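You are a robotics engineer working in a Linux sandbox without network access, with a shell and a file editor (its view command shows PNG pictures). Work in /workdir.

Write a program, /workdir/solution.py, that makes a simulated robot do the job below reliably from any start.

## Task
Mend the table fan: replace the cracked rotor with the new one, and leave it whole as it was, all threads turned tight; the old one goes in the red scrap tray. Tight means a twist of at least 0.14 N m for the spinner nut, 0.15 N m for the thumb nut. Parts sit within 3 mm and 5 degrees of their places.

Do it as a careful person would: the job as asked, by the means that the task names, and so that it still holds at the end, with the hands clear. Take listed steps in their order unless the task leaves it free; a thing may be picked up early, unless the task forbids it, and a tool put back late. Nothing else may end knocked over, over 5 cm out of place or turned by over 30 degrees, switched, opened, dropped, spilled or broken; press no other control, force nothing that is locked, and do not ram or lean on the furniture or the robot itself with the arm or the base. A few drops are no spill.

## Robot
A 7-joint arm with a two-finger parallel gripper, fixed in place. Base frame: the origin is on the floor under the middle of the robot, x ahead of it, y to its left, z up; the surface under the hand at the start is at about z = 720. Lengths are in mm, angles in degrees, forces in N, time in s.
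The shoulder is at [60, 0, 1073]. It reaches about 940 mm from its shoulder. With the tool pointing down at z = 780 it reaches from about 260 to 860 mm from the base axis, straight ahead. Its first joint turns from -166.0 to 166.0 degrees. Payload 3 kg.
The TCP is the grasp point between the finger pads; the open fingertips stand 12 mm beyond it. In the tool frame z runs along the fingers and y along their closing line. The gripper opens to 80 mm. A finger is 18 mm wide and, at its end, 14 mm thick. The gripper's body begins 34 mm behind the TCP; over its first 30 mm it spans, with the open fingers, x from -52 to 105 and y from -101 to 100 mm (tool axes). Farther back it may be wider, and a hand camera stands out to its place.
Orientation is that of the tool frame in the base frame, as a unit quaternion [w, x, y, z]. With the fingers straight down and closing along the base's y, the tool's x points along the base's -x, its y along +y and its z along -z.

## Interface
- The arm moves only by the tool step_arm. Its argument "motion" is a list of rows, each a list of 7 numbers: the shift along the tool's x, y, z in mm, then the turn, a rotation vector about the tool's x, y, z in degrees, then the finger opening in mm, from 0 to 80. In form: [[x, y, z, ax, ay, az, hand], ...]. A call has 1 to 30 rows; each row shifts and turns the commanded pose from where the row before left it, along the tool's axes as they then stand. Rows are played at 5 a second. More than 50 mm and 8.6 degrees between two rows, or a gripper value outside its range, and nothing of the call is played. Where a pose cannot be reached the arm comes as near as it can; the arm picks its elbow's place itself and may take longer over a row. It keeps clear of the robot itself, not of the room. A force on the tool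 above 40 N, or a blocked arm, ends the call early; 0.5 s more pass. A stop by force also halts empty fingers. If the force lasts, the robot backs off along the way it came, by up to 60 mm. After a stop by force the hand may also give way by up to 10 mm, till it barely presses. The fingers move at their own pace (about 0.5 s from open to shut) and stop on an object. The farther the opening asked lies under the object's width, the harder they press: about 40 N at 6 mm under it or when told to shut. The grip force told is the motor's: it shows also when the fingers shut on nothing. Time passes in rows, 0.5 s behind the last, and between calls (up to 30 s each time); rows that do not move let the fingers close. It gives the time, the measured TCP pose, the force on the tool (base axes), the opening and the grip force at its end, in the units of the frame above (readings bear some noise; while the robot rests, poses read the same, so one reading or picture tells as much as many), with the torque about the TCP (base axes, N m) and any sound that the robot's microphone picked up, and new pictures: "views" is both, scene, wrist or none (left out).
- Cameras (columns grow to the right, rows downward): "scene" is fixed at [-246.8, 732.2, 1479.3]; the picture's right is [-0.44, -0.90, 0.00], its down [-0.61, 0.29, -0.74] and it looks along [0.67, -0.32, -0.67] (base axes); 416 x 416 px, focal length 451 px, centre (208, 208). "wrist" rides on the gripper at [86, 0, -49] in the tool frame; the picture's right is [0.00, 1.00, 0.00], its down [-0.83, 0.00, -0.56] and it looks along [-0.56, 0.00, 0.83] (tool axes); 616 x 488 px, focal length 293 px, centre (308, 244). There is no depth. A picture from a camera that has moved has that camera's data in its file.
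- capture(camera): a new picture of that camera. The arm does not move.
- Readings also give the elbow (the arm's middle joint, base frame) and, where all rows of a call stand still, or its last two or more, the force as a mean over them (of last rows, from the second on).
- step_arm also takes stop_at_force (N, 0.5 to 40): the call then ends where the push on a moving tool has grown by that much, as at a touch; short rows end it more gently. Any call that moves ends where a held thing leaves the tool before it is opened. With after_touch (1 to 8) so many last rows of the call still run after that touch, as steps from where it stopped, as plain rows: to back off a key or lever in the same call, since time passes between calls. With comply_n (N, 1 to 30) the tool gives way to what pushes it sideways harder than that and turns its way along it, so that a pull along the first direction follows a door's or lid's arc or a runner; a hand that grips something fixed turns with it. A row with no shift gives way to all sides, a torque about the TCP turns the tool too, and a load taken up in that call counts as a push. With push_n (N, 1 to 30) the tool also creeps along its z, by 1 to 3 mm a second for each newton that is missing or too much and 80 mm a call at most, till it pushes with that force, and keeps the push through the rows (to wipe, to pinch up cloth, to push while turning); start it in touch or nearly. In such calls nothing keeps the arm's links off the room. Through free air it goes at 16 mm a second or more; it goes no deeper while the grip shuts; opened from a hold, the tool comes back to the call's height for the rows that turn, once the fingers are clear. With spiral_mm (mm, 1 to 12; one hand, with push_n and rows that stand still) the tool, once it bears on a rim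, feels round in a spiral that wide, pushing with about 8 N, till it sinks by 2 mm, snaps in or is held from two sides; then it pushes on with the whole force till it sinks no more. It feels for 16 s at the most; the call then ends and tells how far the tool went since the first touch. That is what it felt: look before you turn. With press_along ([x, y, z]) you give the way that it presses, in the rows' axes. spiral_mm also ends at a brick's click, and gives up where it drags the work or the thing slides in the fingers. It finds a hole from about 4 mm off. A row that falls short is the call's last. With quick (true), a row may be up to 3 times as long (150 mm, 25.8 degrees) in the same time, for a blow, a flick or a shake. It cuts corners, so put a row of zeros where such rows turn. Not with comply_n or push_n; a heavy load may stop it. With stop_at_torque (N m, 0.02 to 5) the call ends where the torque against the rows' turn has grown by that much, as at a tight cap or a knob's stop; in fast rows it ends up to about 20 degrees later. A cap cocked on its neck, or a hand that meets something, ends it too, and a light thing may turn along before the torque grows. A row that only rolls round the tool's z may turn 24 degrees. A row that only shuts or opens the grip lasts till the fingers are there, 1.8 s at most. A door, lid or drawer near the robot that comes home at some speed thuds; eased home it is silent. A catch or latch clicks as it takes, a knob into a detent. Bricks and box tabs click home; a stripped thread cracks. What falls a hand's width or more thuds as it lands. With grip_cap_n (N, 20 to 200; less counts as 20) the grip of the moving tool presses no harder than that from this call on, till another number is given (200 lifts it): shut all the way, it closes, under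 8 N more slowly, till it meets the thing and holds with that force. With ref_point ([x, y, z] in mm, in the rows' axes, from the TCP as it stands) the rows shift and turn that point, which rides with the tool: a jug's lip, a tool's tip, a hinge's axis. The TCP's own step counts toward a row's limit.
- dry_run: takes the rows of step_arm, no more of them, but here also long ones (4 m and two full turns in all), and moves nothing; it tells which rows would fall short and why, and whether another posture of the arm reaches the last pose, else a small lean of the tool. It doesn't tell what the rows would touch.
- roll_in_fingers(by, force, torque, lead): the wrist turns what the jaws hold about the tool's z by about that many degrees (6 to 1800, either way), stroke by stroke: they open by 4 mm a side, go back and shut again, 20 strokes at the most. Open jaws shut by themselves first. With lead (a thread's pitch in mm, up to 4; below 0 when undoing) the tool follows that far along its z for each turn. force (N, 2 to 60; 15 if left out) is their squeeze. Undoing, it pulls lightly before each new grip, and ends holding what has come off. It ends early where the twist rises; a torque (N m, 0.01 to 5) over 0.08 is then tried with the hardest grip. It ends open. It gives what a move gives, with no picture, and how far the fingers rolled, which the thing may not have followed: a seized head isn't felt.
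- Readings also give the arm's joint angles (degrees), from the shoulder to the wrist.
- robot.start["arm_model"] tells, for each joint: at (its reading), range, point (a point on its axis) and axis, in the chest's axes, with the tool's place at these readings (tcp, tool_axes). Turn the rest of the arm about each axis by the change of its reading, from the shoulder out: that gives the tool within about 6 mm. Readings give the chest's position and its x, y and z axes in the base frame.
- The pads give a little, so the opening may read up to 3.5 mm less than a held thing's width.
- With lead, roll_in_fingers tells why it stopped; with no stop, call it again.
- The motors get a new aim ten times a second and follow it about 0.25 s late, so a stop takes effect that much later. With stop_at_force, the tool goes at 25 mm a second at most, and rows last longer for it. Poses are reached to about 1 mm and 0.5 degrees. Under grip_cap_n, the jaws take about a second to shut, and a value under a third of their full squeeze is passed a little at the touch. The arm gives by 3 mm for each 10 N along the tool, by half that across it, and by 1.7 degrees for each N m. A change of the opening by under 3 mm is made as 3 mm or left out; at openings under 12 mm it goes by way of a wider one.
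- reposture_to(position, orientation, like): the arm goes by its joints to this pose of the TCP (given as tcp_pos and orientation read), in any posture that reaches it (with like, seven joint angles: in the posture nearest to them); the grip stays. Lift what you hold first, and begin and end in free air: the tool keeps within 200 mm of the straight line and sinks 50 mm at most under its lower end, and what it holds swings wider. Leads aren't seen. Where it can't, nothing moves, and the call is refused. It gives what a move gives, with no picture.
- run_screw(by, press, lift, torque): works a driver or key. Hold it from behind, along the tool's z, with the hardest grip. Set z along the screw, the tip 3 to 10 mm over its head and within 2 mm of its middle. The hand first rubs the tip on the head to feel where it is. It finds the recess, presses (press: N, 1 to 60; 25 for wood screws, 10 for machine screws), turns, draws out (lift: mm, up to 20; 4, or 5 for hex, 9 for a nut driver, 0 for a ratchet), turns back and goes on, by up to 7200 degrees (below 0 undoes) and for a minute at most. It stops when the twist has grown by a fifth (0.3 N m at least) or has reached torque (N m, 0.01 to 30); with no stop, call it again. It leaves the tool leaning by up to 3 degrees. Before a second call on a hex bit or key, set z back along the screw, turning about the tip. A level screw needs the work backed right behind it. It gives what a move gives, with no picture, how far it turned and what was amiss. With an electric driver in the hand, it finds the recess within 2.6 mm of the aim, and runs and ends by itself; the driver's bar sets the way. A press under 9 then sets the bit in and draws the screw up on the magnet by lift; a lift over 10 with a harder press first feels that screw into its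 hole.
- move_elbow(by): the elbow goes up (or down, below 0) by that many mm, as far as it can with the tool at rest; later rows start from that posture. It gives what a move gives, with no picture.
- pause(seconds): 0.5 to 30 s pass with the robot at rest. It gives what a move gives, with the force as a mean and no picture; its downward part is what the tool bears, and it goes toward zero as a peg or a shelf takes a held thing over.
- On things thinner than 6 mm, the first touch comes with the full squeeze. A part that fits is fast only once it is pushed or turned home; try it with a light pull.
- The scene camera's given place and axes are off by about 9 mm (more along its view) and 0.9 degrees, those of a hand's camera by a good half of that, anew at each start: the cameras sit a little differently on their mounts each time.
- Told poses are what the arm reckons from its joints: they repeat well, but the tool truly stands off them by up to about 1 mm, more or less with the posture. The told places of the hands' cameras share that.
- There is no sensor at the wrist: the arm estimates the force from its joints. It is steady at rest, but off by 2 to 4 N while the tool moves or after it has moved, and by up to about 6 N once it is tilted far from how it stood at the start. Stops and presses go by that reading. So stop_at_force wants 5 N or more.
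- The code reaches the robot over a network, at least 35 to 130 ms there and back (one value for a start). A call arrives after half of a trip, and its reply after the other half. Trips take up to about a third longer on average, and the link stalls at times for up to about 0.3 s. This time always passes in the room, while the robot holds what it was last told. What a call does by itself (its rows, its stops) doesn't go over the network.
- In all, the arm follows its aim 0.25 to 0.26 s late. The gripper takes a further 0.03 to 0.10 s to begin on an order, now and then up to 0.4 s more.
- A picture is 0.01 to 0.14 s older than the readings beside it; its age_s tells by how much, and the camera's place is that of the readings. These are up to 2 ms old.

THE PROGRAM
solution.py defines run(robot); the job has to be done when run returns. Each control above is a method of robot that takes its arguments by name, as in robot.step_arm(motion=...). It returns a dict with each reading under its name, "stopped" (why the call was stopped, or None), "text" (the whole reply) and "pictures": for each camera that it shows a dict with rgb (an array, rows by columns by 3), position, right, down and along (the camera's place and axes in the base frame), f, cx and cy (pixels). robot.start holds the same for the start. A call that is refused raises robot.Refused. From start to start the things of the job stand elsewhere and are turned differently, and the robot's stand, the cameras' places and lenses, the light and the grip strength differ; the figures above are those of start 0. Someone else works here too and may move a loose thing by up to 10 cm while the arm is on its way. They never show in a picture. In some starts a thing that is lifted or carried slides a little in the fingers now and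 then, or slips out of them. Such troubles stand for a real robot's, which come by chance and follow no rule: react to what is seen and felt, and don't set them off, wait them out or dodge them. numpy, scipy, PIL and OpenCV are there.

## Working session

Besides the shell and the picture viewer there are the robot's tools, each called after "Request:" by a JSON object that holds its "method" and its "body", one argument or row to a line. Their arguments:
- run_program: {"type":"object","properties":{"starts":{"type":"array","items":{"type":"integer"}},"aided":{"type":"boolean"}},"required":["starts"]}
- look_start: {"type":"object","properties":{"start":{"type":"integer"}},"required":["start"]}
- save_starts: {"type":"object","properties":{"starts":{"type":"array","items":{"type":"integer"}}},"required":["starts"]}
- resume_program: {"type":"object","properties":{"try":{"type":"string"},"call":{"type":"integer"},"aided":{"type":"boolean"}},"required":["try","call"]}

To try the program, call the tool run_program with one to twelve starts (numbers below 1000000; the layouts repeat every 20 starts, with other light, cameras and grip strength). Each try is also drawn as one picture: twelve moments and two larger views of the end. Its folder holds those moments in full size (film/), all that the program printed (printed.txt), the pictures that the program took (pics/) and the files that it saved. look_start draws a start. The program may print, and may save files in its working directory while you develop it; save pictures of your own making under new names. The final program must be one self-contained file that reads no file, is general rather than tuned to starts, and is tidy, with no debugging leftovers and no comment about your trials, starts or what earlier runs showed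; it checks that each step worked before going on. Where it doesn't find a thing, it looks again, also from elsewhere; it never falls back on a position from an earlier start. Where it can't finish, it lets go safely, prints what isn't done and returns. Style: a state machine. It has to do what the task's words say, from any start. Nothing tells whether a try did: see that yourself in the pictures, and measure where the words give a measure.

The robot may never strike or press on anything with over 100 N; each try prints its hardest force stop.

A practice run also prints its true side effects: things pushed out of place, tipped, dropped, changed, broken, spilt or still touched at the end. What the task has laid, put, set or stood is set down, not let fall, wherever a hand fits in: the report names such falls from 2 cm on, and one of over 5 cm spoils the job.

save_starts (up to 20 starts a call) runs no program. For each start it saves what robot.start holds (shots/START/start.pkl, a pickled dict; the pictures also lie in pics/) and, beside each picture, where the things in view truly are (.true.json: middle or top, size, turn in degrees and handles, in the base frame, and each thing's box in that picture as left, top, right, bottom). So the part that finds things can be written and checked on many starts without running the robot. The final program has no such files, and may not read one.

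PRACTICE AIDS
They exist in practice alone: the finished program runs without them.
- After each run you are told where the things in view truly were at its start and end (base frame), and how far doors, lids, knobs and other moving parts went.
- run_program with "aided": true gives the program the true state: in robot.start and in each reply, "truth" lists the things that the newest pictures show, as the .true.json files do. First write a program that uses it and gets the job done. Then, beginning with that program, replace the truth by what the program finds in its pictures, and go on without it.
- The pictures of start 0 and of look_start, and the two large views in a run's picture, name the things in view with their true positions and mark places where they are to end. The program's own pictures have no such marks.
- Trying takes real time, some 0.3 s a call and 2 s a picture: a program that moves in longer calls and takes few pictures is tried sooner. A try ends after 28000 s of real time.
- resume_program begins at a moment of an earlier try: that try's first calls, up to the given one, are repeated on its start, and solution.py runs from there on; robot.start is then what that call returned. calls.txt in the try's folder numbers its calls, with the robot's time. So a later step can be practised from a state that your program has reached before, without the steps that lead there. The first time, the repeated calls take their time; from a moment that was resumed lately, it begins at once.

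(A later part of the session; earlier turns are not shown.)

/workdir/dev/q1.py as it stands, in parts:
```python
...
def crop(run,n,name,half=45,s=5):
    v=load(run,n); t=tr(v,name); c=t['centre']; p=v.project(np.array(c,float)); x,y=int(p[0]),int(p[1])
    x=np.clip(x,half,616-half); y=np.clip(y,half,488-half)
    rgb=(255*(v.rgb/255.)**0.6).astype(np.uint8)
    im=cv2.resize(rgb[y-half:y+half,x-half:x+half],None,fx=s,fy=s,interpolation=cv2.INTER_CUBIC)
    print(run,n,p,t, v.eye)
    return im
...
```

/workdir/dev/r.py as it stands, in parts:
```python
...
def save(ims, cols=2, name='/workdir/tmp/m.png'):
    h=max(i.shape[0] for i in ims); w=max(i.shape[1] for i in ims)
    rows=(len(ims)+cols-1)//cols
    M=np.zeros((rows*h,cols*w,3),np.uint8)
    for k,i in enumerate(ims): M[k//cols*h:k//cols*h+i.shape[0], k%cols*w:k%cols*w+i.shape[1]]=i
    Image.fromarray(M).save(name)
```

Request:
{"method": "run_program", "body": {
  "starts": [300,301,302,303,304,305,306,307,308,309,315,316]
}}

```text
start 300: the program ran to its end; ended at 1400 s after 717 calls; force stops 0; side effects: none; picture: runs/017_start300/film.png
truly, at the start (base frame, mm): new rotor middle [298.0, 677.0, 739.0], turned -166.0 degrees; front grille middle [493.0, 450.0, 875.0], turned -45.0 degrees; spinner nut middle [484.0, 442.0, 856.0], turned -45.0 degrees; thumb nut middle [565.0, 523.0, 867.0], turned -45.0 degrees; thumb nut middle [374.0, 471.0, 867.0], turned -45.0 degrees; thumb nut middle [514.0, 332.0, 867.0], turned -45.0 degrees; cracked rotor middle [489.0, 443.0, 827.0], turned -45.0 degrees; fan scrap top [699.0, 227.0, 724.0], turned -81.0 degrees
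truly, at the end (base frame, mm): new rotor middle [485.0, 437.0, 827.0], turned -124.0 degrees; front grille middle [491.0, 448.0, 875.0], turned -46.0 degrees; spinner nut middle [483.0, 441.0, 856.0], turned 170.0 degrees; thumb nut middle [565.0, 520.0, 867.0], turned -117.0 degrees; thumb nut middle [373.0, 472.0, 867.0], turned -65.0 degrees; thumb nut middle [511.0, 330.0, 867.0], turned -115.0 degrees; cracked rotor middle [702.0, 223.0, 743.0], turned -119.0 degrees; fan scrap top [699.0, 227.0, 724.0], turned -81.0 degrees; teal table fan middle [491.0, 449.0, 794.0], turned -46.0 degrees; leaflet middle [774.0, 590.0, 853.0], turned -46.0 degrees; red scrap tray middle [699.0, 227.0, 737.0], turned -81.0 degrees
A spinner nut is in its seat, turned tight with 0.26 N m.
A thumb nut is in its seat, turned tight with 0.33 N m.
A thumb nut is in its seat, turned tight with 0.30 N m.
A thumb nut is in its seat, turned tight with 0.38 N m.
The fan has its new rotor and is closed tight; the cracked rotor lies in the tray.

start 301: the program ran to its end; ended at 1238 s after 593 calls; force stops 0; side effects: none; picture: runs/017_start301/film.png
truly, at the start (base frame, mm): new rotor middle [32.0, 552.0, 739.0], turned 84.0 degrees; front grille middle [351.0, 379.0, 875.0], turned -45.0 degrees; spinner nut middle [343.0, 371.0, 856.0], turned -45.0 degrees; thumb nut middle [424.0, 452.0, 867.0], turned -45.0 degrees; thumb nut middle [233.0, 401.0, 867.0], turned -45.0 degrees; thumb nut middle [372.0, 261.0, 867.0], turned -45.0 degrees; cracked rotor middle [347.0, 373.0, 827.0], turned -45.0 degrees; fan scrap top [594.0, 158.0, 724.0], turned -40.0 degrees; teal table fan middle [351.0, 380.0, 794.0], turned -45.0 degrees; leaflet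 middle [503.0, 585.0, 853.0], turned -50.0 degrees; red scrap tray middle [594.0, 158.0, 737.0], turned -40.0 degrees
truly, at the end (base frame, mm): new rotor middle [337.0, 369.0, 827.0], turned 136.0 degrees; front grille middle [349.0, 378.0, 875.0], turned -43.0 degrees; spinner nut middle [341.0, 370.0, 856.0], turned 171.0 degrees; thumb nut middle [419.0, 452.0, 867.0], turned -98.0 degrees; thumb nut middle [230.0, 396.0, 867.0], turned 177.0 degrees; thumb nut middle [373.0, 260.0, 867.0], turned -98.0 degrees; cracked rotor middle [595.0, 155.0, 743.0], turned -125.0 degrees; fan scrap top [594.0, 158.0, 724.0], turned -40.0 degrees; teal table fan middle [349.0, 378.0, 794.0], turned -44.0 degrees; leaflet middle [503.0, 585.0, 853.0], turned -50.0 degrees; red scrap tray middle [594.0, 158.0, 737.0], turned -40.0 degrees
A spinner nut is in its seat, turned tight with 0.28 N m.
A thumb nut is in its seat, turned tight with 0.26 N m.
A thumb nut is in its seat, turned tight with 0.41 N m.
A thumb nut is in its seat, turned tight with 0.39 N m.
The fan has its new rotor and is closed tight; the cracked rotor lies in the tray.

start 302: the program ran to its end; ended at 1313 s after 644 calls; force stops 0; side effects: none; picture: runs/017_start302/film.png
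truly, at the start (base frame, mm): new rotor middle [247.0, 701.0, 739.0], turned -89.0 degrees; front grille middle [528.0, 485.0, 875.0], turned -45.0 degrees; spinner nut middle [520.0, 477.0, 856.0], turned -45.0 degrees; thumb nut middle [600.0, 558.0, 867.0], turned -45.0 degrees; thumb nut middle [410.0, 507.0, 867.0], turned -45.0 degrees; thumb nut middle [549.0, 367.0, 867.0], turned -45.0 degrees; cracked rotor middle [524.0, 479.0, 827.0], turned -45.0 degrees; fan scrap top [725.0, 246.0, 724.0], turned -53.0 degrees
truly, at the end (base frame, mm): new rotor middle [524.0, 476.0, 827.0], turned -45.0 degrees; front grille middle [528.0, 483.0, 875.0], turned -46.0 degrees; spinner nut middle [519.0, 474.0, 856.0], turned 148.0 degrees; thumb nut middle [602.0, 553.0, 867.0], turned -98.0 degrees; thumb nut middle [410.0, 506.0, 867.0], turned -144.0 degrees; thumb nut middle [546.0, 364.0, 867.0], turned -109.0 degrees; cracked rotor middle [729.0, 243.0, 743.0], turned -116.0 degrees; fan scrap top [725.0, 246.0, 724.0], turned -53.0 degrees; teal table fan middle [528.0, 483.0, 794.0], turned -46.0 degrees; leaflet middle [751.0, 685.0, 853.0], turned -46.0 degrees; red scrap tray middle [725.0, 246.0, 737.0], turned -53.0 degrees
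A spinner nut is in its seat, turned tight with 0.57 N m.
A thumb nut is in its seat, turned tight with 0.27 N m.
A thumb nut is in its seat, turned tight with 0.52 N m.
A thumb nut is in its seat, turned tight with 0.31 N m.
The fan has its new rotor and is closed tight; the cracked rotor lies in the tray.

start 303: the program ran to its end; ended at 1194 s after 544 calls; force stops 0; side effects: none; picture: runs/017_start303/film.png
truly, at the start (base frame, mm): new rotor middle [328.0, 637.0, 739.0], turned 143.0 degrees; front grille middle [493.0, 450.0, 875.0], turned -45.0 degrees; spinner nut middle [484.0, 442.0, 856.0], turned -45.0 degrees; thumb nut middle [565.0, 523.0, 867.0], turned -45.0 degrees; thumb nut middle [374.0, 471.0, 867.0], turned -45.0 degrees; thumb nut middle [514.0, 332.0, 867.0], turned -45.0 degrees; cracked rotor middle [489.0, 443.0, 827.0], turned -45.0 degrees; fan scrap top [696.0, 252.0, 724.0], turned -16.0 degrees
truly, at the end (base frame, mm): new rotor middle [483.0, 437.0, 827.0], turned -168.0 degrees; front grille middle [492.0, 449.0, 875.0], turned -45.0 degrees; spinner nut middle [483.0, 442.0, 856.0], turned 176.0 degrees; thumb nut middle [565.0, 521.0, 867.0], turned -75.0 degrees; thumb nut middle [374.0, 472.0, 867.0], turned -125.0 degrees; thumb nut middle [512.0, 331.0, 867.0], turned -105.0 degrees; cracked rotor middle [699.0, 248.0, 743.0], turned -117.0 degrees; fan scrap top [696.0, 252.0, 724.0], turned -16.0 degrees; teal table fan middle [492.0, 450.0, 794.0], turned -46.0 degrees; red scrap tray middle [696.0, 252.0, 737.0], turned -16.0 degrees; leaflet middle [632.0, 763.0, 853.0], turned -38.0 degrees
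A spinner nut is in its seat, turned tight with 0.32 N m.
A thumb nut is in its seat, turned tight with 0.30 N m.
A thumb nut is in its seat, turned tight with 0.26 N m.
A thumb nut is in its seat, turned tight with 0.43 N m.
The fan has its new rotor and is closed tight; the cracked rotor lies in the tray.

start 304: the program ran to its end; ended at 1320 s after 667 calls; force stops 0; side effects: none; picture: runs/017_start304/film.png
truly, at the start (base frame, mm): new rotor middle [268.0, 703.0, 739.0], turned -10.0 degrees; front grille middle [457.0, 485.0, 875.0], turned -45.0 degrees; spinner nut middle [449.0, 477.0, 856.0], turned -45.0 degrees; thumb nut middle [530.0, 558.0, 867.0], turned -45.0 degrees; thumb nut middle [339.0, 507.0, 867.0], turned -45.0 degrees; thumb nut middle [479.0, 367.0, 867.0], turned -45.0 degrees; cracked rotor middle [453.0, 479.0, 827.0], turned -45.0 degrees; fan scrap top [714.0, 284.0, 724.0], turned -31.0 degrees
truly, at the end (base frame, mm): new rotor middle [447.0, 482.0, 827.0], turned 40.0 degrees; front grille middle [456.0, 486.0, 875.0], turned -47.0 degrees; spinner nut middle [447.0, 477.0, 856.0], turned 146.0 degrees; thumb nut middle [531.0, 555.0, 867.0], turned -53.0 degrees; thumb nut middle [338.0, 510.0, 867.0], turned -132.0 degrees; thumb nut middle [473.0, 366.0, 867.0], turned -82.0 degrees; cracked rotor middle [718.0, 279.0, 743.0], turned -120.0 degrees; fan scrap top [714.0, 284.0, 724.0], turned -31.0 degrees; teal table fan middle [456.0, 486.0, 794.0], turned -47.0 degrees; leaflet middle [600.0, 753.0, 853.0], turned -39.0 degrees; red scrap tray middle [714.0, 284.0, 737.0], turned -31.0 degrees
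A spinner nut is in its seat, turned tight with 0.33 N m.
A thumb nut is in its seat, turned tight with 0.42 N m.
A thumb nut is in its seat, turned tight with 0.27 N m.
A thumb nut is in its seat, turned tight with 0.32 N m.
The fan has its new rotor and is closed tight; the cracked rotor lies in the tray.

start 305: the program ran to its end; ended at 1306 s after 643 calls; force stops 0; side effects: none; picture: runs/017_start305/film.png
truly, at the start (base frame, mm): new rotor middle [227.0, 594.0, 739.0], turned 32.0 degrees; front grille middle [422.0, 450.0, 875.0], turned -45.0 degrees; spinner nut middle [414.0, 442.0, 856.0], turned -45.0 degrees; thumb nut middle [494.0, 523.0, 867.0], turned -45.0 degrees; thumb nut middle [304.0, 471.0, 867.0], turned -45.0 degrees; thumb nut middle [443.0, 332.0, 867.0], turned -45.0 degrees; cracked rotor middle [418.0, 443.0, 827.0], turned -45.0 degrees; fan scrap top [705.0, 272.0, 724.0], turned -22.0 degrees
truly, at the end (base frame, mm): new rotor middle [407.0, 442.0, 827.0], turned 129.0 degrees; front grille middle [420.0, 450.0, 875.0], turned -45.0 degrees; spinner nut middle [411.0, 442.0, 856.0], turned 172.0 degrees; thumb nut middle [492.0, 523.0, 867.0], turned -95.0 degrees; thumb nut middle [301.0, 472.0, 867.0], turned -88.0 degrees; thumb nut middle [440.0, 332.0, 867.0], turned -38.0 degrees; cracked rotor middle [708.0, 270.0, 743.0], turned -120.0 degrees; fan scrap top [705.0, 272.0, 724.0], turned -22.0 degrees; teal table fan middle [420.0, 451.0, 794.0], turned -45.0 degrees; leaflet middle [588.0, 698.0, 853.0], turned -41.0 degrees
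A spinner nut is in its seat, turned tight with 0.26 N m.
A thumb nut is in its seat, turned tight with 0.35 N m.
A thumb nut is in its seat, turned tight with 0.27 N m.
A thumb nut is in its seat, turned tight with 0.36 N m.
The fan has its new rotor and is closed tight; the cracked rotor lies in the tray.

start 306: the program ran to its end; ended at 1300 s after 616 calls; force stops 0; side effects: none; picture: runs/017_start306/film.png
truly, at the start (base frame, mm): new rotor middle [377.0, 619.0, 739.0], turned 19.0 degrees; front grille middle [493.0, 379.0, 875.0], turned -45.0 degrees; spinner nut middle [484.0, 371.0, 856.0], turned -45.0 degrees; thumb nut middle [565.0, 452.0, 867.0], turned -45.0 degrees; thumb nut middle [374.0, 401.0, 867.0], turned -45.0 degrees; thumb nut middle [514.0, 261.0, 867.0], turned -45.0 degrees; cracked rotor middle [489.0, 373.0, 827.0], turned -45.0 degrees; fan scrap top [727.0, 155.0, 724.0], turned -75.0 degrees
truly, at the end (base frame, mm): new rotor middle [481.0, 373.0, 827.0], turned 67.0 degrees; front grille middle [491.0, 378.0, 875.0], turned -45.0 degrees; spinner nut middle [483.0, 370.0, 856.0], turned -173.0 degrees; thumb nut middle [564.0, 450.0, 867.0], turned -97.0 degrees; thumb nut middle [373.0, 400.0, 867.0], turned -74.0 degrees; thumb nut middle [512.0, 260.0, 867.0], turned -99.0 degrees; cracked rotor middle [732.0, 151.0, 743.0], turned -118.0 degrees; fan scrap top [727.0, 155.0, 724.0], turned -75.0 degrees; teal table fan middle [492.0, 378.0, 794.0], turned -45.0 degrees; leaflet middle [709.0, 621.0, 853.0], turned -46.0 degrees; red scrap tray middle [727.0, 155.0, 737.0], turned -75.0 degrees
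A spinner nut is in its seat, turned tight with 0.32 N m.
A thumb nut is in its seat, turned tight with 0.34 N m.
A thumb nut is in its seat, turned tight with 0.38 N m.
A thumb nut is in its seat, turned tight with 0.32 N m.
The fan has its new rotor and is closed tight; the cracked rotor lies in the tray.

start 307: the program ran to its end; ended at 1315 s after 626 calls; force stops 0; side effects: none; picture: runs/017_start307/film.png
truly, at the start (base frame, mm): new rotor middle [56.0, 686.0, 739.0], turned -171.0 degrees; front grille middle [316.0, 415.0, 875.0], turned -45.0 degrees; spinner nut middle [308.0, 407.0, 856.0], turned -45.0 degrees; thumb nut middle [388.0, 487.0, 867.0], turned -45.0 degrees; thumb nut middle [197.0, 436.0, 867.0], turned -45.0 degrees; thumb nut middle [337.0, 296.0, 867.0], turned -45.0 degrees; cracked rotor middle [312.0, 408.0, 827.0], turned -45.0 degrees; fan scrap top [494.0, 199.0, 724.0], turned -28.0 degrees; teal table fan middle [316.0, 415.0, 794.0], turned -45.0 degrees; red scrap tray middle [494.0, 199.0, 737.0], turned -28.0 degrees; leaflet middle [554.0, 614.0, 853.0], turned -45.0 degrees
truly, at the end (base frame, mm): new rotor middle [309.0, 404.0, 827.0], turned -101.0 degrees; front grille middle [314.0, 415.0, 875.0], turned -45.0 degrees; spinner nut middle [305.0, 406.0, 856.0], turned 177.0 degrees; thumb nut middle [386.0, 487.0, 867.0], turned -96.0 degrees; thumb nut middle [195.0, 436.0, 867.0], turned -101.0 degrees; thumb nut middle [334.0, 296.0, 867.0], turned 145.0 degrees; cracked rotor middle [497.0, 197.0, 743.0], turned -122.0 degrees; fan scrap top [494.0, 199.0, 724.0], turned -28.0 degrees; teal table fan middle [314.0, 415.0, 794.0], turned -45.0 degrees; leaflet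 middle [554.0, 614.0, 853.0], turned -45.0 degrees; red scrap tray middle [494.0, 199.0, 737.0], turned -28.0 degrees
A spinner nut is in its seat, turned tight with 0.43 N m.
A thumb nut is in its seat, turned tight with 0.27 N m.
A thumb nut is in its seat, turned tight with 0.38 N m.
A thumb nut is in its seat, turned tight with 0.46 N m.
The fan has its new rotor and is closed tight; the cracked rotor lies in the tray.

start 308: the program ran to its end; ended at 1229 s after 574 calls; force stops 0; side effects: none; picture: runs/017_start308/film.png
truly, at the start (base frame, mm): new rotor middle [245.0, 678.0, 739.0], turned -51.0 degrees; front grille middle [457.0, 485.0, 875.0], turned -45.0 degrees; spinner nut middle [449.0, 477.0, 856.0], turned -45.0 degrees; thumb nut middle [530.0, 558.0, 867.0], turned -45.0 degrees; thumb nut middle [339.0, 507.0, 867.0], turned -45.0 degrees; thumb nut middle [479.0, 367.0, 867.0], turned -45.0 degrees; cracked rotor middle [453.0, 479.0, 827.0], turned -45.0 degrees; fan scrap top [621.0, 274.0, 724.0], turned -52.0 degrees; teal table fan middle [458.0, 486.0, 794.0], turned -45.0 degrees; red scrap tray middle [621.0, 274.0, 737.0], turned -52.0 degrees
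truly, at the end (base frame, mm): new rotor middle [449.0, 478.0, 827.0], turned -1.0 degrees; front grille middle [455.0, 483.0, 875.0], turned -45.0 degrees; spinner nut middle [447.0, 474.0, 856.0], turned 150.0 degrees; thumb nut middle [528.0, 555.0, 867.0], turned -103.0 degrees; thumb nut middle [337.0, 504.0, 867.0], turned -111.0 degrees; thumb nut middle [476.0, 364.0, 867.0], turned -128.0 degrees; cracked rotor middle [623.0, 270.0, 743.0], turned -115.0 degrees; fan scrap top [621.0, 274.0, 724.0], turned -52.0 degrees; teal table fan middle [455.0, 483.0, 794.0], turned -45.0 degrees; leaflet middle [635.0, 669.0, 853.0], turned -46.0 degrees; red scrap tray middle [621.0, 274.0, 737.0], turned -52.0 degrees
A spinner nut is in its seat, turned tight with 0.61 N m.
A thumb nut is in its seat, turned tight with 0.36 N m.
A thumb nut is in its seat, turned tight with 0.47 N m.
A thumb nut is in its seat, turned tight with 0.45 N m.
The fan has its new rotor and is closed tight; the cracked rotor lies in the tray.

start 309: the program ran to its end; ended at 1375 s after 711 calls; force stops 0; side effects: none; picture: runs/017_start309/film.png
truly, at the start (base frame, mm): new rotor middle [129.0, 598.0, 739.0], turned 58.0 degrees; front grille middle [422.0, 379.0, 875.0], turned -45.0 degrees; spinner nut middle [414.0, 371.0, 856.0], turned -45.0 degrees; thumb nut middle [494.0, 452.0, 867.0], turned -45.0 degrees; thumb nut middle [304.0, 401.0, 867.0], turned -45.0 degrees; thumb nut middle [443.0, 261.0, 867.0], turned -45.0 degrees; cracked rotor middle [418.0, 373.0, 827.0], turned -45.0 degrees; fan scrap top [747.0, 235.0, 724.0], turned -27.0 degrees; teal table fan middle [422.0, 380.0, 794.0], turned -45.0 degrees
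truly, at the end (base frame, mm): new rotor middle [408.0, 371.0, 827.0], turned 106.0 degrees; front grille middle [419.0, 378.0, 875.0], turned -43.0 degrees; spinner nut middle [412.0, 370.0, 856.0], turned 179.0 degrees; thumb nut middle [490.0, 453.0, 867.0], turned 44.0 degrees; thumb nut middle [301.0, 397.0, 867.0], turned -79.0 degrees; thumb nut middle [444.0, 261.0, 867.0], turned -87.0 degrees; cracked rotor middle [749.0, 233.0, 743.0], turned -125.0 degrees; fan scrap top [747.0, 235.0, 724.0], turned -27.0 degrees; teal table fan middle [420.0, 379.0, 794.0], turned -43.0 degrees; leaflet middle [528.0, 657.0, 853.0], turned -44.0 degrees
A spinner nut is in its seat, turned tight with 0.36 N m.
A thumb nut is in its seat, turned tight with 0.26 N m.
A thumb nut is in its seat, turned tight with 0.40 N m.
A thumb nut is in its seat, turned tight with 0.34 N m.
The fan has its new rotor and is closed tight; the cracked rotor lies in the tray.

start 315: the program ran to its end; ended at 1292 s after 637 calls; force stops 1, the hardest at 40 N; side effects: none; picture: runs/017_start315/film.png
truly, at the start (base frame, mm): new rotor middle [266.0, 572.0, 739.0], turned -134.0 degrees; front grille middle [422.0, 379.0, 875.0], turned -45.0 degrees; spinner nut middle [414.0, 371.0, 856.0], turned -45.0 degrees; thumb nut middle [494.0, 452.0, 867.0], turned -45.0 degrees; thumb nut middle [304.0, 401.0, 867.0], turned -45.0 degrees; thumb nut middle [443.0, 261.0, 867.0], turned -45.0 degrees; cracked rotor middle [418.0, 373.0, 827.0], turned -45.0 degrees; fan scrap top [621.0, 142.0, 724.0], turned -15.0 degrees; teal table fan middle [422.0, 380.0, 794.0], turned -45.0 degrees
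truly, at the end (base frame, mm): new rotor middle [418.0, 371.0, 827.0], turned -78.0 degrees; front grille middle [422.0, 380.0, 875.0], turned -45.0 degrees; spinner nut middle [413.0, 372.0, 856.0], turned 173.0 degrees; thumb nut middle [494.0, 453.0, 867.0], turned -70.0 degrees; thumb nut middle [303.0, 401.0, 867.0], turned -110.0 degrees; thumb nut middle [443.0, 262.0, 867.0], turned -81.0 degrees; cracked rotor middle [625.0, 139.0, 743.0], turned -125.0 degrees; fan scrap top [621.0, 142.0, 724.0], turned -15.0 degrees; teal table fan middle [422.0, 381.0, 794.0], turned -45.0 degrees; leaflet middle [619.0, 599.0, 853.0], turned -56.0 degrees; red scrap tray middle [621.0, 142.0, 737.0], turned -15.0 degrees
A spinner nut is in its seat, turned tight with 0.31 N m.
A thumb nut is in its seat, turned tight with 0.26 N m.
A thumb nut is in its seat, turned tight with 0.37 N m.
A thumb nut is in its seat, turned tight with 0.32 N m.
The fan has its new rotor and is closed tight; the cracked rotor lies in the tray.

start 316: the program ran to its end; ended at 1320 s after 648 calls; force stops 0; side effects: none; picture: runs/017_start316/film.png
truly, at the start (base frame, mm): new rotor middle [338.0, 604.0, 739.0], turned 31.0 degrees; front grille middle [563.0, 450.0, 875.0], turned -45.0 degrees; spinner nut middle [555.0, 442.0, 856.0], turned -45.0 degrees; thumb nut middle [636.0, 523.0, 867.0], turned -45.0 degrees; thumb nut middle [445.0, 471.0, 867.0], turned -45.0 degrees; thumb nut middle [585.0, 332.0, 867.0], turned -45.0 degrees; cracked rotor middle [559.0, 443.0, 827.0], turned -45.0 degrees; fan scrap top [828.0, 319.0, 724.0], turned -38.0 degrees; teal table fan middle [564.0, 450.0, 794.0], turned -45.0 degrees
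truly, at the end (base frame, mm): new rotor middle [554.0, 449.0, 827.0], turned 73.0 degrees; front grille middle [565.0, 455.0, 875.0], turned -44.0 degrees; spinner nut middle [557.0, 446.0, 856.0], turned 168.0 degrees; thumb nut middle [637.0, 527.0, 867.0], turned -32.0 degrees; thumb nut middle [447.0, 474.0, 867.0], turned -64.0 degrees; thumb nut middle [587.0, 336.0, 867.0], turned -93.0 degrees; cracked rotor middle [819.0, 311.0, 743.0], turned -108.0 degrees; fan scrap top [828.0, 319.0, 724.0], turned -38.0 degrees; teal table fan middle [565.0, 454.0, 794.0], turned -45.0 degrees; leaflet middle [694.0, 717.0, 853.0], turned -47.0 degrees; red scrap tray middle [828.0, 319.0, 737.0], turned -38.0 degrees
A spinner nut is in its seat, turned tight with 0.43 N m.
A thumb nut is in its seat, turned tight with 0.27 N m.
A thumb nut is in its seat, turned tight with 0.30 N m.
A thumb nut is in its seat, turned tight with 0.26 N m.
The fan has its new rotor and is closed tight; the cracked rotor lies in the tray.
```

View /workdir/runs/017_start315/film.png

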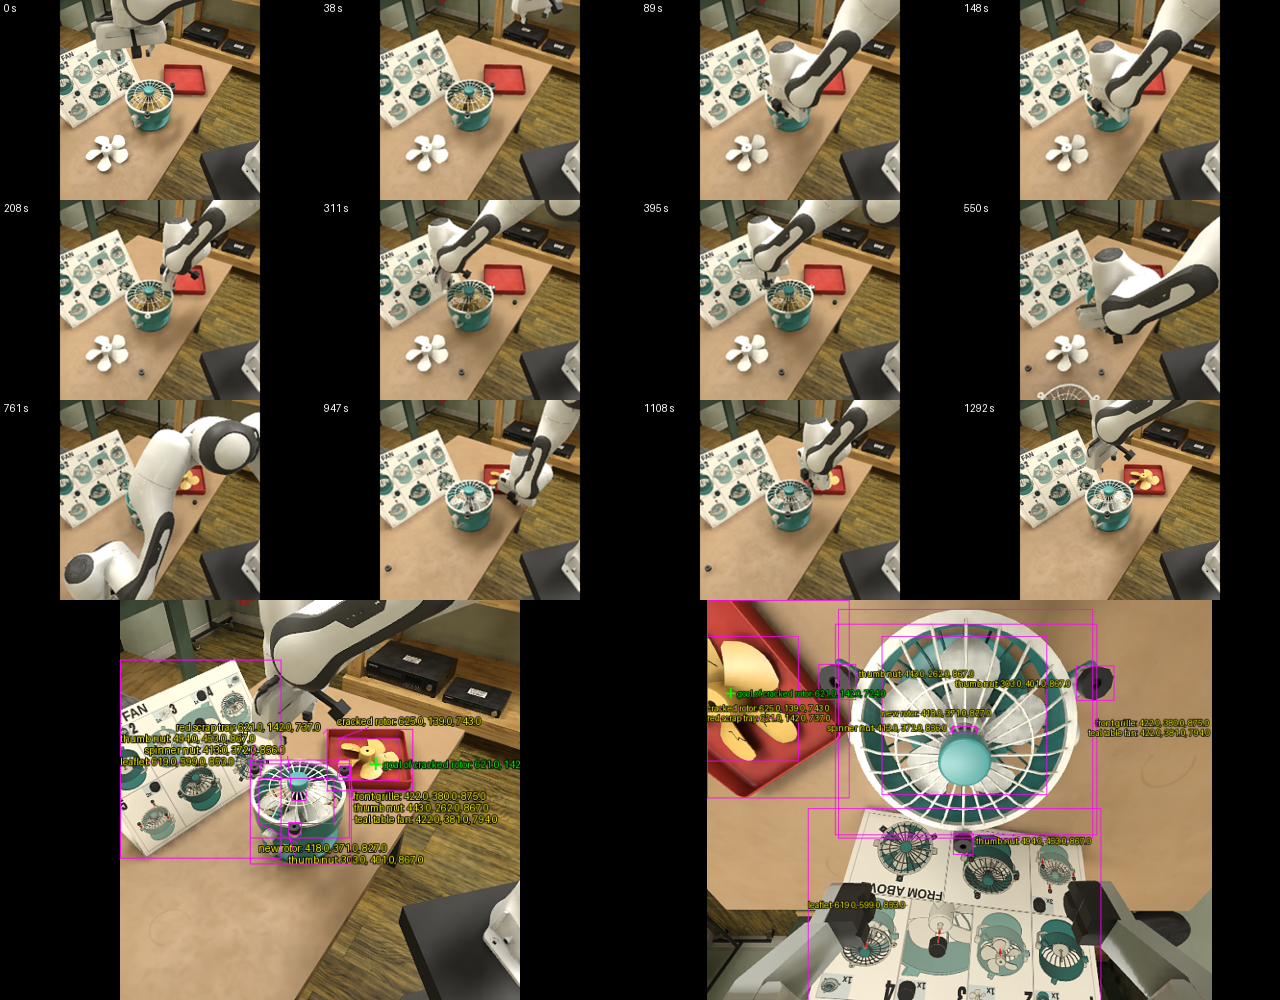

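```bash
cd /workdir && ls runs/017_start315 && cat runs/017_start315/printed.txt && grep -n -i "force\|stop" runs/017_start315/calls.txt | head -40; for d in runs/017_*; do echo $d $(wc -l < $d/printed.txt); done
```

```text
calls.txt
film
film.png
pics
printed.txt
solution.py
A spinner nut is in its seat, turned tight with 0.31 N m.
A thumb nut is in its seat, turned tight with 0.26 N m.
A thumb nut is in its seat, turned tight with 0.37 N m.
A thumb nut is in its seat, turned tight with 0.32 N m.
The fan has its new rotor and is closed tight; the cracked rotor lies in the tray.
runs/017_start300 5
runs/017_start301 5
runs/017_start302 5
runs/017_start303 5
runs/017_start304 5
runs/017_start305 5
runs/017_start306 5
runs/017_start307 5
runs/017_start308 5
runs/017_start309 5
runs/017_start315 5
runs/017_start316 5
```

```bash
cd /workdir && sed -n 420,1000p solution.py
```

```text
            self.cues[name] = self.image @ np.array(CUES[name], np.float32)
        return self.cues[name]

    def from_above(self, xs, ys, z):
        """Log colours on a level grid (rows along y), and where they are seen."""
        x, y = np.meshgrid(xs, ys)
        pixels = np.clip(self.project(np.dstack([x, y, np.full_like(x, z)])), -9, 9999).astype(np.float32)
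        colours = cv2.remap(self.image, pixels[..., 0], pixels[..., 1], cv2.INTER_LINEAR)
        return np.log(colours + 8), self.shows(pixels)


class Edges:
    """The picture's edges next to an outline, sought up to reach pixels to each side."""

    def __init__(self, view, outline, pose, reach, behind_fingers=False):
        self.view, self.scale = view, max(reach / 4, 0.5)
        axes = axes_of(pose)
        steps = np.arange(-reach - 1, reach + 1.01, 0.5)
        found = []
        for points, tangents, cue in outline((view.eye - pose[:3]) @ axes):
            world = pose[:3] + points @ axes.T
            at = view.project(world)
            along = unit(view.project(world + 0.1 * tangents @ axes.T) - at)
            seen = view.shows(at) | behind_fingers
            at, across = at[seen], np.c_[-along[:, 1], along[:, 0]][seen]
            probes = at[:, None] + across[:, None] * steps[:, None]
            values = map_coordinates(view.cue(cue), [probes[..., 1], probes[..., 0]], order=1, mode="nearest")
            fall = values[:, :-2] - values[:, 2:]
            before, here, after = fall[:, :-2], fall[:, 1:-1], fall[:, 2:]
            peak = (here >= before) & (here > after) & (view.shows(probes[:, 2:-2]) | behind_fingers)
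            merit = peak * np.sqrt(np.maximum(here, 0)) * (1 - 0.4 * (steps[2:-2] / reach) ** 2)
            best = np.arange(len(at)), merit.argmax(1)
            bend = np.minimum(before[best] - 2 * here[best] + after[best], -1e-6)
            shift = steps[2:-2][best[1]] + np.clip(0.25 * (before[best] - after[best]) / bend, -0.5, 0.5)
            weight = (merit[best] > 0) * np.clip((here[best] - 2) / 8, 0, 1)
            found.append((points[seen], at + across * shift[:, None], across, weight))
        self.points, self.pixels, self.across, self.weight = (np.concatenate(c) for c in zip(*found))

    def misses(self, pose):
        return ((self.view.project(points_of(pose, self.points)) - self.pixels) * self.across).sum(1)

    def costs(self, pose):
        """Robust residuals. Neighbouring points err alike, so all count as a dozen."""
        miss = self.misses(pose) / self.scale
        return np.sign(miss) * np.sqrt(self.weight * np.log1p(miss ** 2) * 12 / max(len(miss), 12))

    def support(self, pose):
        """The share of the outline in view that lies on an edge."""
        return np.sum((self.weight > 0.3) & (abs(self.misses(pose)) < 1.5)) / max(len(self.weight), 20)


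def support(view, outline, pose):
    return Edges(view, outline, pose, 2).support(pose)


def evidence(view, outline, pose):
    """Grows with how much of an outline is in view, and more with how well that lies on edges."""
    edges = Edges(view, outline, pose, 2)
    return edges.support(pose) ** 3 * len(edges.weight)


def fit(view, outline, guess, spread, frame=ORIGIN, reaches=(8, 4, 2)):
    """Pose (in frame) that lays the outline on the picture's edges, and its support.

    spread tells how far each number may be off the guess; 0 holds it. For a
    thing that stood still, view may be a list of views.
    """
    views, spread = view if isinstance(view, list) else [view], np.array(spread, float)
    free = spread > 0
    pose = guess.copy()

    def costs(values):
        pose[free] = values
        placed = compose(frame, pose)
        return np.concatenate([edges.costs(placed) for edges in sights] + [(values - guess[free]) / spread[free]])

    for reach in reaches:
        sights = [Edges(each, outline, compose(frame, pose), reach) for each in views]
        pose[free] = least_squares(costs, pose[free], max_nfev=12).x
    return pose, np.mean([edges.support(compose(frame, pose)) for edges in sights])


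def best(fits):
    return max(fits, key=lambda pose_and_support: pose_and_support[1])


def attitude(views, look, place):
    """How a small part lies at a place: its pose, the support, and its tilt."""
    fits = [(*fit(views, outline, upright(place, place[2], yaw), (4, 4, 0.4, 0, 0, 30 if tilt % 180 else 0)), tilt)
            for tilt, outline in look.lying.items() for yaw in range(0, 360, 45 if tilt % 180 else 360)]
    return max(fits, key=lambda f: sum(evidence(view, look.lying[f[2]], f[0]) for view in views))


def blot_cue(colours, name):
    red, green, blue = np.moveaxis(colours, -1, 0)
    return {"white": lambda: colours.min(-1), "dark": lambda: -colours.max(-1),
            "teal": lambda: green - red, "red": lambda: red - green,
            "yellow": lambda: 2 * green - red / 2 - blue}[name]()


def scan(view, look, near, z, span):
    """Rough poses, best first, for a thing standing at height z within span of a place."""
    step = 2.0 if look.size < 150 else 4.0
    inner, outer = int(look.size / step), int((span + look.size) / step)
    offsets = np.arange(-outer, outer + 1) * step
    colours, seen = view.from_above(near[0] + offsets, near[1] + offsets, z + look.level)
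    if not seen.any():
        return []
    values, seen = (blot_cue(colours, look.cue) * seen).astype(np.float32), seen.astype(np.float32)
    x, y = np.meshgrid(*[np.arange(-inner, inner + 1) * step] * 2)
    yaws = np.arange(0.0, look.period or 1, 6.0)
    scores = []
    for yaw in yaws:
        blot = look.blot(np.hypot(x, y), heading([x, y]) - yaw)
        means, cover = [], 1.0
        for side in (np.maximum(blot, 0), np.maximum(-blot, 0)):
            side = (side / side.sum()).astype(np.float32)
            share = cv2.matchTemplate(seen, side, cv2.TM_CCORR)
            means.append(cv2.matchTemplate(values, side, cv2.TM_CCORR) / np.maximum(share, 1e-3))
            cover = np.minimum(cover, share)
        scores.append((means[0] - means[1]) * np.clip(2.5 * cover - 0.5, 0, 1))
    score, best_yaw = np.max(scores, 0), yaws[np.argmax(scores, 0)]
    poses = []
    for _ in range(8 if look.lying else 4):
        row, col = np.unravel_index(score.argmax(), score.shape)
        if score[row, col] < 0.08:
            break
        poses.append(upright(near[:2] + offsets[[col + inner, row + inner]], z, best_yaw[row, col]))
        cv2.circle(score, (int(col), int(row)), 8, 0, -1)
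    return poses


def best_turn(view, outline, pose, turns):
    poses = [pose + [0, 0, 0, 0, 0, angle] for angle in turns]
    return max(poses, key=lambda p: support(view, outline, p))


def refine(view, look, rough, loose=1.0, studs=eyelet_outline):
    """Exact pose from a rough one. loose widens the play in height and tilt."""
    if look.lying:
        return attitude([view], look, rough)[:2]
    spread = (10, 10, 0.7 * loose, 0.25 * loose, 0.25 * loose, 4 if look.period else 0)
    if look is GRILLE_LOOK:
        rough, _ = fit(view, grille_rim, rough, spread, reaches=(14, 8, 4))
        rough = best_turn(view, grille_outline, rough, np.arange(0, 15, 1.0))
        pose, share = fit(view, grille_outline, rough, spread[:5] + (2,), reaches=(4, 3, 2))
        return best_turn(view, studs, pose, np.arange(0, 120, 15)), share
    if look is HOUSING_LOOK:
        rough, _ = fit(view, housing_outline, rough, spread, reaches=(12, 6))
        rough = best_turn(view, lug_outline, rough, np.arange(0, 120, 1.0))
        spread = spread[:5] + (2,)
    return fit(view, look.outline, rough, spread, reaches=(12, 6, 3, 2))


def find(view, look, near, z, span, least=0.6, **options):
    """Poses of the things of this look that rest at height z, best first."""
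    fits = [refine(view, look, rough, **options) for rough in scan(view, look, near, z, span)]
    return [pose for pose, share in sorted(fits, key=lambda f: -f[1]) if share > least]


def calibrate(views, grilles):
    """The camera's offset on its mount and the fan's pose, from the grille's fitted poses."""
    marks = 100 * radial(np.arange(4) * 90.0)
    sights = [(points_of(pose, marks) - view.eye) @ view.axes for view, pose in zip(views, grilles)]
    pads = []

    def costs(values):
        mount, fan = values[:6], values[6:]
        parts = [mount / [5, 5, 5, 1, 1, 1], fan[3:5] / 0.15, [(fan[2] - TABLE_Z - RIM_HEIGHT) / 2]]
        for view, sight in zip(views, sights):
            view.remount(mount)
            parts.append((view.eye + sight @ view.axes.T - points_of(fan, marks)).ravel() / 0.35)
        return np.concatenate(parts + [0.6 * edges.costs(edges.view.hand) for edges in pads])

    values = least_squares(costs, np.r_[ORIGIN, grilles[0]]).x
    for reach in (8, 3) if len(views) > 2 else ():
        costs(values)
        pads = [Edges(view, pad_outline(view.opening), view.hand, reach, True) for view in views]
        values = least_squares(costs, values).x
    error = 0.35 * np.std(costs(values)[9:9 + marks.size * len(views)])
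    for view in views:
        view.mask_fingers()
    return values[:6], values[6:], error


# ----------------------------------------------------------------------- arm

def mid_roll(place):
    """The hand's yaw over a place when the wrist is in the middle of its travel."""
    return bearing(place) + 45.0


def leaning(pose):
    """The pose, leant back toward the robot where it is too far to be reached upright."""
    lean = max(0.0, (apart(pose, SHOULDER) - EASY_REACH - 15) / 3.6)
    return pose + np.r_[0, 0, 0, lean * np.cross(radial(bearing(pose)), UP)[:2], 0]


def still(opening):
    return [[0, 0, 0, 0, 0, 0, opening]]


def roll(angle, opening, sink=0.0, step=24.0):
    """Rows that roll the hand, clockwise from above for a positive angle."""
    count = int(np.ceil(abs(angle) / step))
    return [[0, 0, sink / count, 0, 0, angle / count, opening]] * count


class Arm:
    """The robot, moved by poses of its hand."""

    def __init__(self, robot):
        self.robot = robot
        self.mount = ORIGIN
        self.opening = 80.0
        self.carried_width = None
        self.read(robot.start)

    def read(self, reply):
        w, x, y, z = reply["orientation"]
        place = np.array(reply["tcp_pos"], float)
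        axes = Rotation.from_quat([x, y, z, w]).as_matrix() @ FLIP
        self.pose = pose_of(place, axes, bearing(place) - reply["joint angles"][6])
        self.width, self.stopped = reply["gripper_width"], reply["stopped"]
        self.twist = reply["wrist_torque"][2]
        if self.carried_width and abs(self.width - self.carried_width) > 5:
            self.carried_width = None
            raise Slipped("the part has slipped out of the fingers")

    def play(self, rows, **options):
        """Play rows; tells whether all of them ran."""
        rows = np.array(rows, float).tolist()
        self.opening = rows[-1][6]
        for first in range(0, len(rows), 30):
            self.reply = self.robot.step_arm(motion=rows[first:first + 30], **options)
            self.read(self.reply)
            if self.stopped:
                return False
        return True

    def look(self):
        self.play(still(self.opening), views="wrist")
        return View(self.reply["pictures"]["wrist"], self.pose, self.width, self.mount)

    def grip(self, opening):
        self.carried_width = None
        if not self.play(still(opening)):
            self.play(still(opening))

    def move(self, target, step=45.0, **options):
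        way = target - self.pose
        count = int(np.ceil(max(np.linalg.norm(way[:3]) / step, np.linalg.norm(way[3:]) / 8, 1)))
        poses = np.linspace(self.pose, target, count + 1)
        rows = []
        for here, there in zip(poses, poses[1:]):
            tool = axes_of(here) @ FLIP
            swing = Rotation.from_matrix(tool.T @ axes_of(there) @ FLIP).as_rotvec(degrees=True)
            rows.append(np.r_[(there - here)[:3] @ tool, swing, self.opening])
        return self.play(rows, **options)

    def go(self, target):
        """Move through free air."""
        if not self.move(target):
            self.play(still(self.opening))
            raise Trouble(f"the arm did not get there ({self.stopped})")

    def feel(self, target, step=2.0, force=6.0):
        """Move slowly, till a touch; tells whether the way was free."""
        return self.move(target, step, stop_at_force=force)

    def rise(self, z):
        if self.pose[2] < z - 3:
            self.go(raised(self.pose, z - self.pose[2]))

    def travel(self, target, z):
        """Up to the height z, across, and down to the target."""
        z = max(z, target[2])
        if apart(target, self.pose) > 15 or abs(target[5] - self.pose[5]) > 10:
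            self.rise(z)
            self.go(raised(target, z - target[2]))
        if np.linalg.norm(target - self.pose) > 2:
            self.go(target)


# --------------------------------------------------------------------- table

CELL = 5.0
GRID = np.arange(-900.0, 901.0, CELL)
CELLS = np.dstack(np.meshgrid(GRID, GRID)) + SHOULDER
HAND_PRINT = np.array([[x, y, 0] for x in (-52, 0, 52) for y in (-101, -50, 0, 50, 101)]
                      + [[-105, y, 0] for y in (-50, 0, 50)], float)
FINGER_PRINT = np.array([[x, y, 0] for x in (-10, 10) for y in (-45, 45)], float)
LEAN_PRINT = np.array([[x, y, 0] for x in range(-150, 301, 75) for y in (-100, 0, 100)], float)


def distance_to(mask):
    return CELL * cv2.distanceTransform((~mask).astype(np.uint8), cv2.DIST_L2, 5)


def without_specks(mask, size):
    return cv2.morphologyEx(mask.astype(np.uint8), cv2.MORPH_OPEN, np.ones((size, size), np.uint8)) > 0


def to_tray(tray):
    inside = abs((CELLS - tray[:2]) @ turn(tray[5])[:2, :2])
    return np.linalg.norm(np.maximum(inside - TRAY_SIDE / 2, 0), axis=-1)


def bare_table(views, fan):
    """Cells that some view shows from above as smooth and coloured like the table round the fan."""
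    z = fan[2] - RIM_HEIGHT
    shades, smooth = [], []
    for view in views:
        colours, seen = view.from_above(*(SHOULDER[:, None] + GRID), z)
        shades.append(colours @ np.array([[1, -1, 0], [0, 1, -1], [0.03, 0.04, 0.03]]).T)
        rough = cv2.morphologyEx(colours.mean(-1), cv2.MORPH_GRADIENT, np.ones((3, 3), np.uint8))
        smooth.append(seen & (rough < 0.1) & (apart(CELLS, view.eye) < 1.4 * (view.eye[2] - z)))
    shades, smooth = np.array(shades), np.array(smooth)
    round_fan = abs(apart(CELLS, fan) - 165) < 25
    like = np.linalg.norm(shades - np.median(shades[smooth & round_fan], 0), axis=-1) < 0.12
    bare = np.any([without_specks(patch, 3) for patch in like & smooth], 0)
    _, labels = cv2.connectedComponents(without_specks(bare, 5).astype(np.uint8), connectivity=4)
    return (labels > 0) & (np.bincount(labels.ravel())[labels] > 400)


def least_under(distances, pose, points):
    cells = (points_of(pose, points)[:, :2] - CELLS[0, 0]) / CELL
    return map_coordinates(distances, cells.T[::-1], order=1, mode="nearest").min()


class Table:
    """A map of the table's top, as distances to its edge and to the things on it."""

    def __init__(self, views, fan, tray, rotor):
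        bare = bare_table(views, fan)
        top = np.zeros(bare.shape, np.uint8)
        cv2.fillConvexPoly(top, cv2.convexHull(cv2.findNonZero(bare.astype(np.uint8))), 1)
        known = (apart(CELLS, fan) < FAN_RADIUS + 40) | (apart(CELLS, rotor) < 120) | (to_tray(tray) < 45)
        self.to_edge = distance_to(top == 0)
        self.to_unknown = distance_to(without_specks((self.to_edge > 20) & ~bare & ~known, 7))
        self.mark(fan, tray, [])

    def mark(self, fan, tray, discs):
        """Note where the known things stand now. What is unknown counts as tall."""
        self.fan = fan
        self.to_fan = apart(CELLS, fan) - FAN_RADIUS
        self.to_tall = np.minimum(self.to_unknown, self.to_fan)
        to_discs = [apart(CELLS, place) - radius for place, radius in discs]
        self.to_any = np.min([self.to_tall, to_tray(tray), *to_discs], 0)
        self.to_taken = np.min([self.to_edge - 5, self.to_unknown, self.to_fan + 20, *to_discs], 0)

    def vacant(self, place):
        """Whether a place is on the table or in the tray, and nothing else is known to be there."""
        return least_under(self.to_taken, place, [ORIGIN[:3]]) > 0

    def spot(self, radius, seat, to_lean=False):
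        """A place near the fan and the robot, with room for a part of this radius and the hand.

        The way there from the part's seat should cross the fan as little as it can.
        A hand that is to lean there needs more room for the arm, and reaches less far.
        """
        arm_room, farthest = (300, EASY_REACH - 30) if to_lean else (150, EASY_REACH + 10)
        way, inward = unit(CELLS - seat[:2]), (self.fan - seat)[:2]
        over_fan = way @ inward + np.sqrt((way @ inward) ** 2 - inward @ inward + FAN_RADIUS ** 2)
        reach = apart(CELLS, SHOULDER)
        room = np.min([self.to_tall - 85, self.to_any - max(radius, 40), self.to_edge - 35 - radius / 5,
                       farthest - reach, reach - 320], 0)
        if room.max() < -10:
            raise Trouble("there is no room on the table")
        merit = (40 * np.minimum(room, 12) + 10 * np.minimum(room, 30) + 3 * np.minimum(self.to_tall, arm_room)
                 - self.to_fan - reach / 2 - 2 * over_fan)
        return CELLS[np.unravel_index(merit.argmax(), merit.shape)]

    def gap(self, place, yaw, low_print=FINGER_PRINT, tall_print=HAND_PRINT):
        """How far, at this pose of the hand, tall_print keeps off tall things and low_print off all."""
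        hand = upright(place, 0, yaw)
        return min(least_under(self.to_tall, hand, tall_print), least_under(self.to_any, hand, low_print))

    def hand_yaw(self, place, liked, low_print=FINGER_PRINT):
        """A yaw near the liked one at which the hand has room."""
        middle = mid_roll(place)
        return max([np.clip(liked, middle - 120, middle + 120), *(middle + np.arange(-120, 121, 10))],
                   key=lambda yaw: min(self.gap(place, yaw, low_print), 25) - abs(yaw - liked) / 20)

    def roomier_yaw(self, place, yaw, tall_print=HAND_PRINT):
        """This yaw or the opposite one, as far as the wrist can roll."""
        middle = mid_roll(place)
        yaws = [each for each in nearest(yaw, middle, 180) + np.array([0, -180, 180]) if abs(each - middle) < 150]
        return max(yaws, key=lambda each: self.gap(place, each, tall_print=tall_print))

    def lookouts(self, place):
        """Places from which the whole table is seen, beginning with this one."""
        grid = ((self.to_edge > 30) & (apart(CELLS, SHOULDER) < EASY_REACH + 80))[::30, ::30]
        return [place[:2]] + sorted(CELLS[::30, ::30][grid], key=lambda cell: apart(cell, place))


# ----------------------------------------------------------------------- job

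class Place(Enum):
    FAN = auto()        # in its seat; tight, if it has a thread
    THREAD = auto()     # somewhere along its thread
    LOOSE = auto()      # on the fan, free to be lifted
    HAND = auto()
    TABLE = auto()
    ASTRAY = auto()     # on the table, but perhaps toppled or too near the fan
    TRAY = auto()
    UNKNOWN = auto()


class State(Enum):
    SURVEY = auto()
    CHOOSE = auto()
    UNSCREW = auto()
    PICK_UP = auto()
    SET_DOWN = auto()
    PUT_ON = auto()
    SCREW_ON = auto()
    TIGHTEN = auto()
    BACK_OFF = auto()
    FIND_FAN = auto()
    FIND_TRAY = auto()
    SEARCH = auto()
    RESCUE = auto()
    INSPECT = auto()
    GIVE_UP = auto()
    DONE = auto()


@dataclass(frozen=True)
class Thread:
    pitch: float
    travel: float       # from the seat up to where the part rests free
    stroke: float       # the widest roll that the fingers have room for
    strokes: int        # between two looks
    grip: float         # the TCP's height over the seat that such a roll needs
    tight: float        # N m

    @property
    def lead(self):
        """The way along the thread in one stroke."""
        return self.pitch * self.stroke / 360


@dataclass(eq=False)
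class Part:
    name: str
    look: Look
    seat: np.ndarray    # its pose on the fan
    entry: float        # height over the seat where it is clear of its stud or shaft
    radius: float
    width: float        # between the fingers
    grip: float         # the TCP's height over its underside
    thread: Optional[Thread] = None
    place: Place = Place.FAN
    pose: Optional[np.ndarray] = None
    hand_yaw: float = 45.0
    rescues: int = 0


NUT_THREAD = Thread(pitch=1.0, travel=6.0, stroke=96, strokes=3, grip=22.5, tight=0.15)
SPINNER_THREAD = Thread(pitch=1.25, travel=7.4, stroke=240, strokes=1, grip=17.0, tight=0.14)
EYELET_PRINT = 125 * radial(np.array([-5, 5, 115, 125, 235, 245.0]))
CALIBRATION_VIEWS = ((0, 0, 145, -110), (20, 60, 120, -40), (20, -60, 120, 30), (0, 0, 85, 120), (70, 50, 70, 40))
SLIDES = [raised(ORIGIN, -slide) for slide in (0, 5)]      # how a part may shift in the fingers
SWINGS = [np.array([0, 0, 0, 0, swing, 0.0]) for swing in range(-24, 25, 6)]
CLEARANCE = 15.0        # over the tallest thing below, for fast moves
SEARCH_HEIGHT = 300.0   # over the table; clear of all that stands on it
LEANS = (-28, 46)       # how far the hand can lean back and forward with its fingertips at the table
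TIGHTENING_TWIST = 0.3  # N m
MOST_SETBACKS = 6       # for one errand


class Job:
    """A state machine that works through the errands (part, where it is to go)."""

    def __init__(self, robot):
        self.arm = Arm(robot)
        self.nuts = [Part("thumb nut", NUT_LOOK, upright(STUD_CIRCLE * radial(angle), NUT_SEAT, angle),
                          9, 11, 21, 16, NUT_THREAD) for angle in (120.0, 240.0, 0.0)]
        self.grille = Part("grille", GRILLE_LOOK, ORIGIN, 13, 115, 42, 38)
        self.spinner = Part("spinner nut", SPINNER_LOOK, raised(ORIGIN, -9), 11, 16, 31, 17, SPINNER_THREAD)
        self.old_rotor = Part("cracked rotor", OLD_ROTOR_LOOK, raised(ORIGIN, -47), 49, 88, 42, 38)
        self.new_rotor = Part("new rotor", NEW_ROTOR_LOOK, raised(ORIGIN, -47), 49, 88, 42, 38, place=Place.TABLE)
        self.parts = [*self.nuts, self.grille, self.spinner, self.old_rotor, self.new_rotor]
        self.errands = ([(part, Place.TABLE) for part in (*self.nuts, self.grille, self.spinner)]
                        + [(self.old_rotor, Place.TRAY)]
                        + [(part, Place.FAN) for part in (self.new_rotor, self.spinner, self.grille, *self.nuts)])
        self.fan = self.tray = self.table = self.held = None
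        self.rim_z = TABLE_Z + RIM_HEIGHT
        self.blocked = []
        self.fan_lost = self.tray_lost = False
        self.errands_left = len(self.errands)
        self.setbacks = 0
        self.trouble = None

    def run(self):
        state = State.SURVEY
        while state is not State.DONE:
            try:
                state = getattr(self, state.name.lower())()
            except (Trouble, self.arm.robot.Refused) as trouble:
                self.setbacks, self.trouble = self.setbacks + 1, trouble
                if isinstance(trouble, Slipped):
                    self.part.place, self.part.pose = Place.UNKNOWN, self.arm.pose
                state = State.BACK_OFF if self.setbacks <= MOST_SETBACKS else State.GIVE_UP

    # ------------------------------------------------------------- geometry

    @property
    def part(self):
        return self.errands[0][0]

    @property
    def table_z(self):
        return self.rim_z - RIM_HEIGHT

    @property
    def cruise_z(self):
        """The TCP's height at which the fingers and what they hold clear the fan."""
        below = -self.held[2] + 4 if self.arm.carried_width else 14
        return self.rim_z + FAN_TOP + CLEARANCE + below

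    def seat(self, part, rise=0.0):
        pose = compose(self.fan, part.seat)
        return upright(pose, pose[2] + rise, pose[5])

    def yaw_on_fan(self, part):
        """The hand's yaw at a part's seat. At a nut the fingers close along the rim."""
        seat = self.seat(part)
        if part in self.nuts:
            return nearest(seat[5], mid_roll(seat), 180)
        if part is self.grille:
            return nearest(seat[5] - (self.held[5] if part.place is Place.HAND else 60), mid_roll(seat), 120)
        return mid_roll(seat)

    def hand_for(self, goal, yaw):
        """The hand's pose, at this yaw, that brings the held part to the goal."""
        return compose(np.r_[goal[:5], yaw + self.held[5]], invert(self.held))

    def mark_table(self, apart_from):
        discs = [(part.pose, part.radius) for part in self.parts
                 if part.place in (Place.TABLE, Place.ASTRAY) and part is not apart_from]
        self.table.mark(self.fan, self.tray, discs + self.blocked)
        return discs + self.blocked

    # --------------------------------------------------------------- looking

    def look_out(self, direction):
        """A wide view of the table."""
        self.arm.travel(upright(SHOULDER + 420 * radial(direction)[:2], TABLE_Z + 430, direction), 0)
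        return self.arm.look()

    def look_down_on(self, place, z):
        """A view of a place from the robot's side of it."""
        reach = np.clip(apart(place, SHOULDER) - 30, 340, EASY_REACH - 60)
        over = SHOULDER + reach * radial(bearing(place))[:2]
        self.arm.travel(upright(over, z, bearing(place)), self.cruise_z)
        return self.look()

    def look(self):
        """A view in which the held part's place in the fingers is measured anew."""
        view = self.arm.look()
        if not self.arm.carried_width:
            return view
        part = self.part
        spread = (0.4, 0.2, 4, 0, 0, 0) if part.thread else (3, 1, 4, 3, 3, 5)
        for slips in (SLIDES,) if part.thread else (SLIDES, SWINGS):
            guesses = [compose(slip, self.held) for slip in slips]
            pose, share = best(fit(view, part.look.outline, g, spread, view.hand, (16, 8, 4, 2)) for g in guesses)
            if share > 0.5:
                self.held = pose
                break
        for hull in ROTOR_HULLS if part.look.period else ():
            view.mask(compose(view.hand, self.held), hull)
        return view

    def follow_fan(self):
        """A view in which the fan's pose is measured anew. An open fan shows its yaw only from well above."""
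        if self.grille.place in (Place.LOOSE, Place.UNKNOWN):
            return self.look()
        closed, veiled = self.grille.place is Place.FAN, self.grille.place is Place.HAND
```

```bash
cd /workdir && head -5 runs/017_start315/calls.txt; grep -c . runs/017_start315/calls.txt; cut -d' ' -f3- runs/017_start315/calls.txt | sed 's/[0-9.]\+//g' | sort | uniq -c | sort -rn | head; ls runs/017_start315/film; python3 - <<'E'
from PIL import Image
import glob
ds=sorted(glob.glob('/workdir/runs/017_*'))
W=Image.new('RGB',(4*400,3*400))
for i,d in enumerate(ds):
    im=Image.open(d+'/film.png').crop((120,600,520,1000))
    W.paste(im,((i%4)*400,(i//4)*400))
W.save('/workdir/tmp/m.png')
E
```

```text
1 0.8 s step_arm
2 3.0 s step_arm
3 3.7 s step_arm
4 7.5 s step_arm
5 8.2 s step_arm
637
    637 s step_arm
00_0s.png
01_38s.png
02_89s.png
03_148s.png
04_208s.png
05_311s.png
06_395s.png
07_550s.png
08_761s.png
09_947s.png
10_1108s.png
11_1292s.png
```

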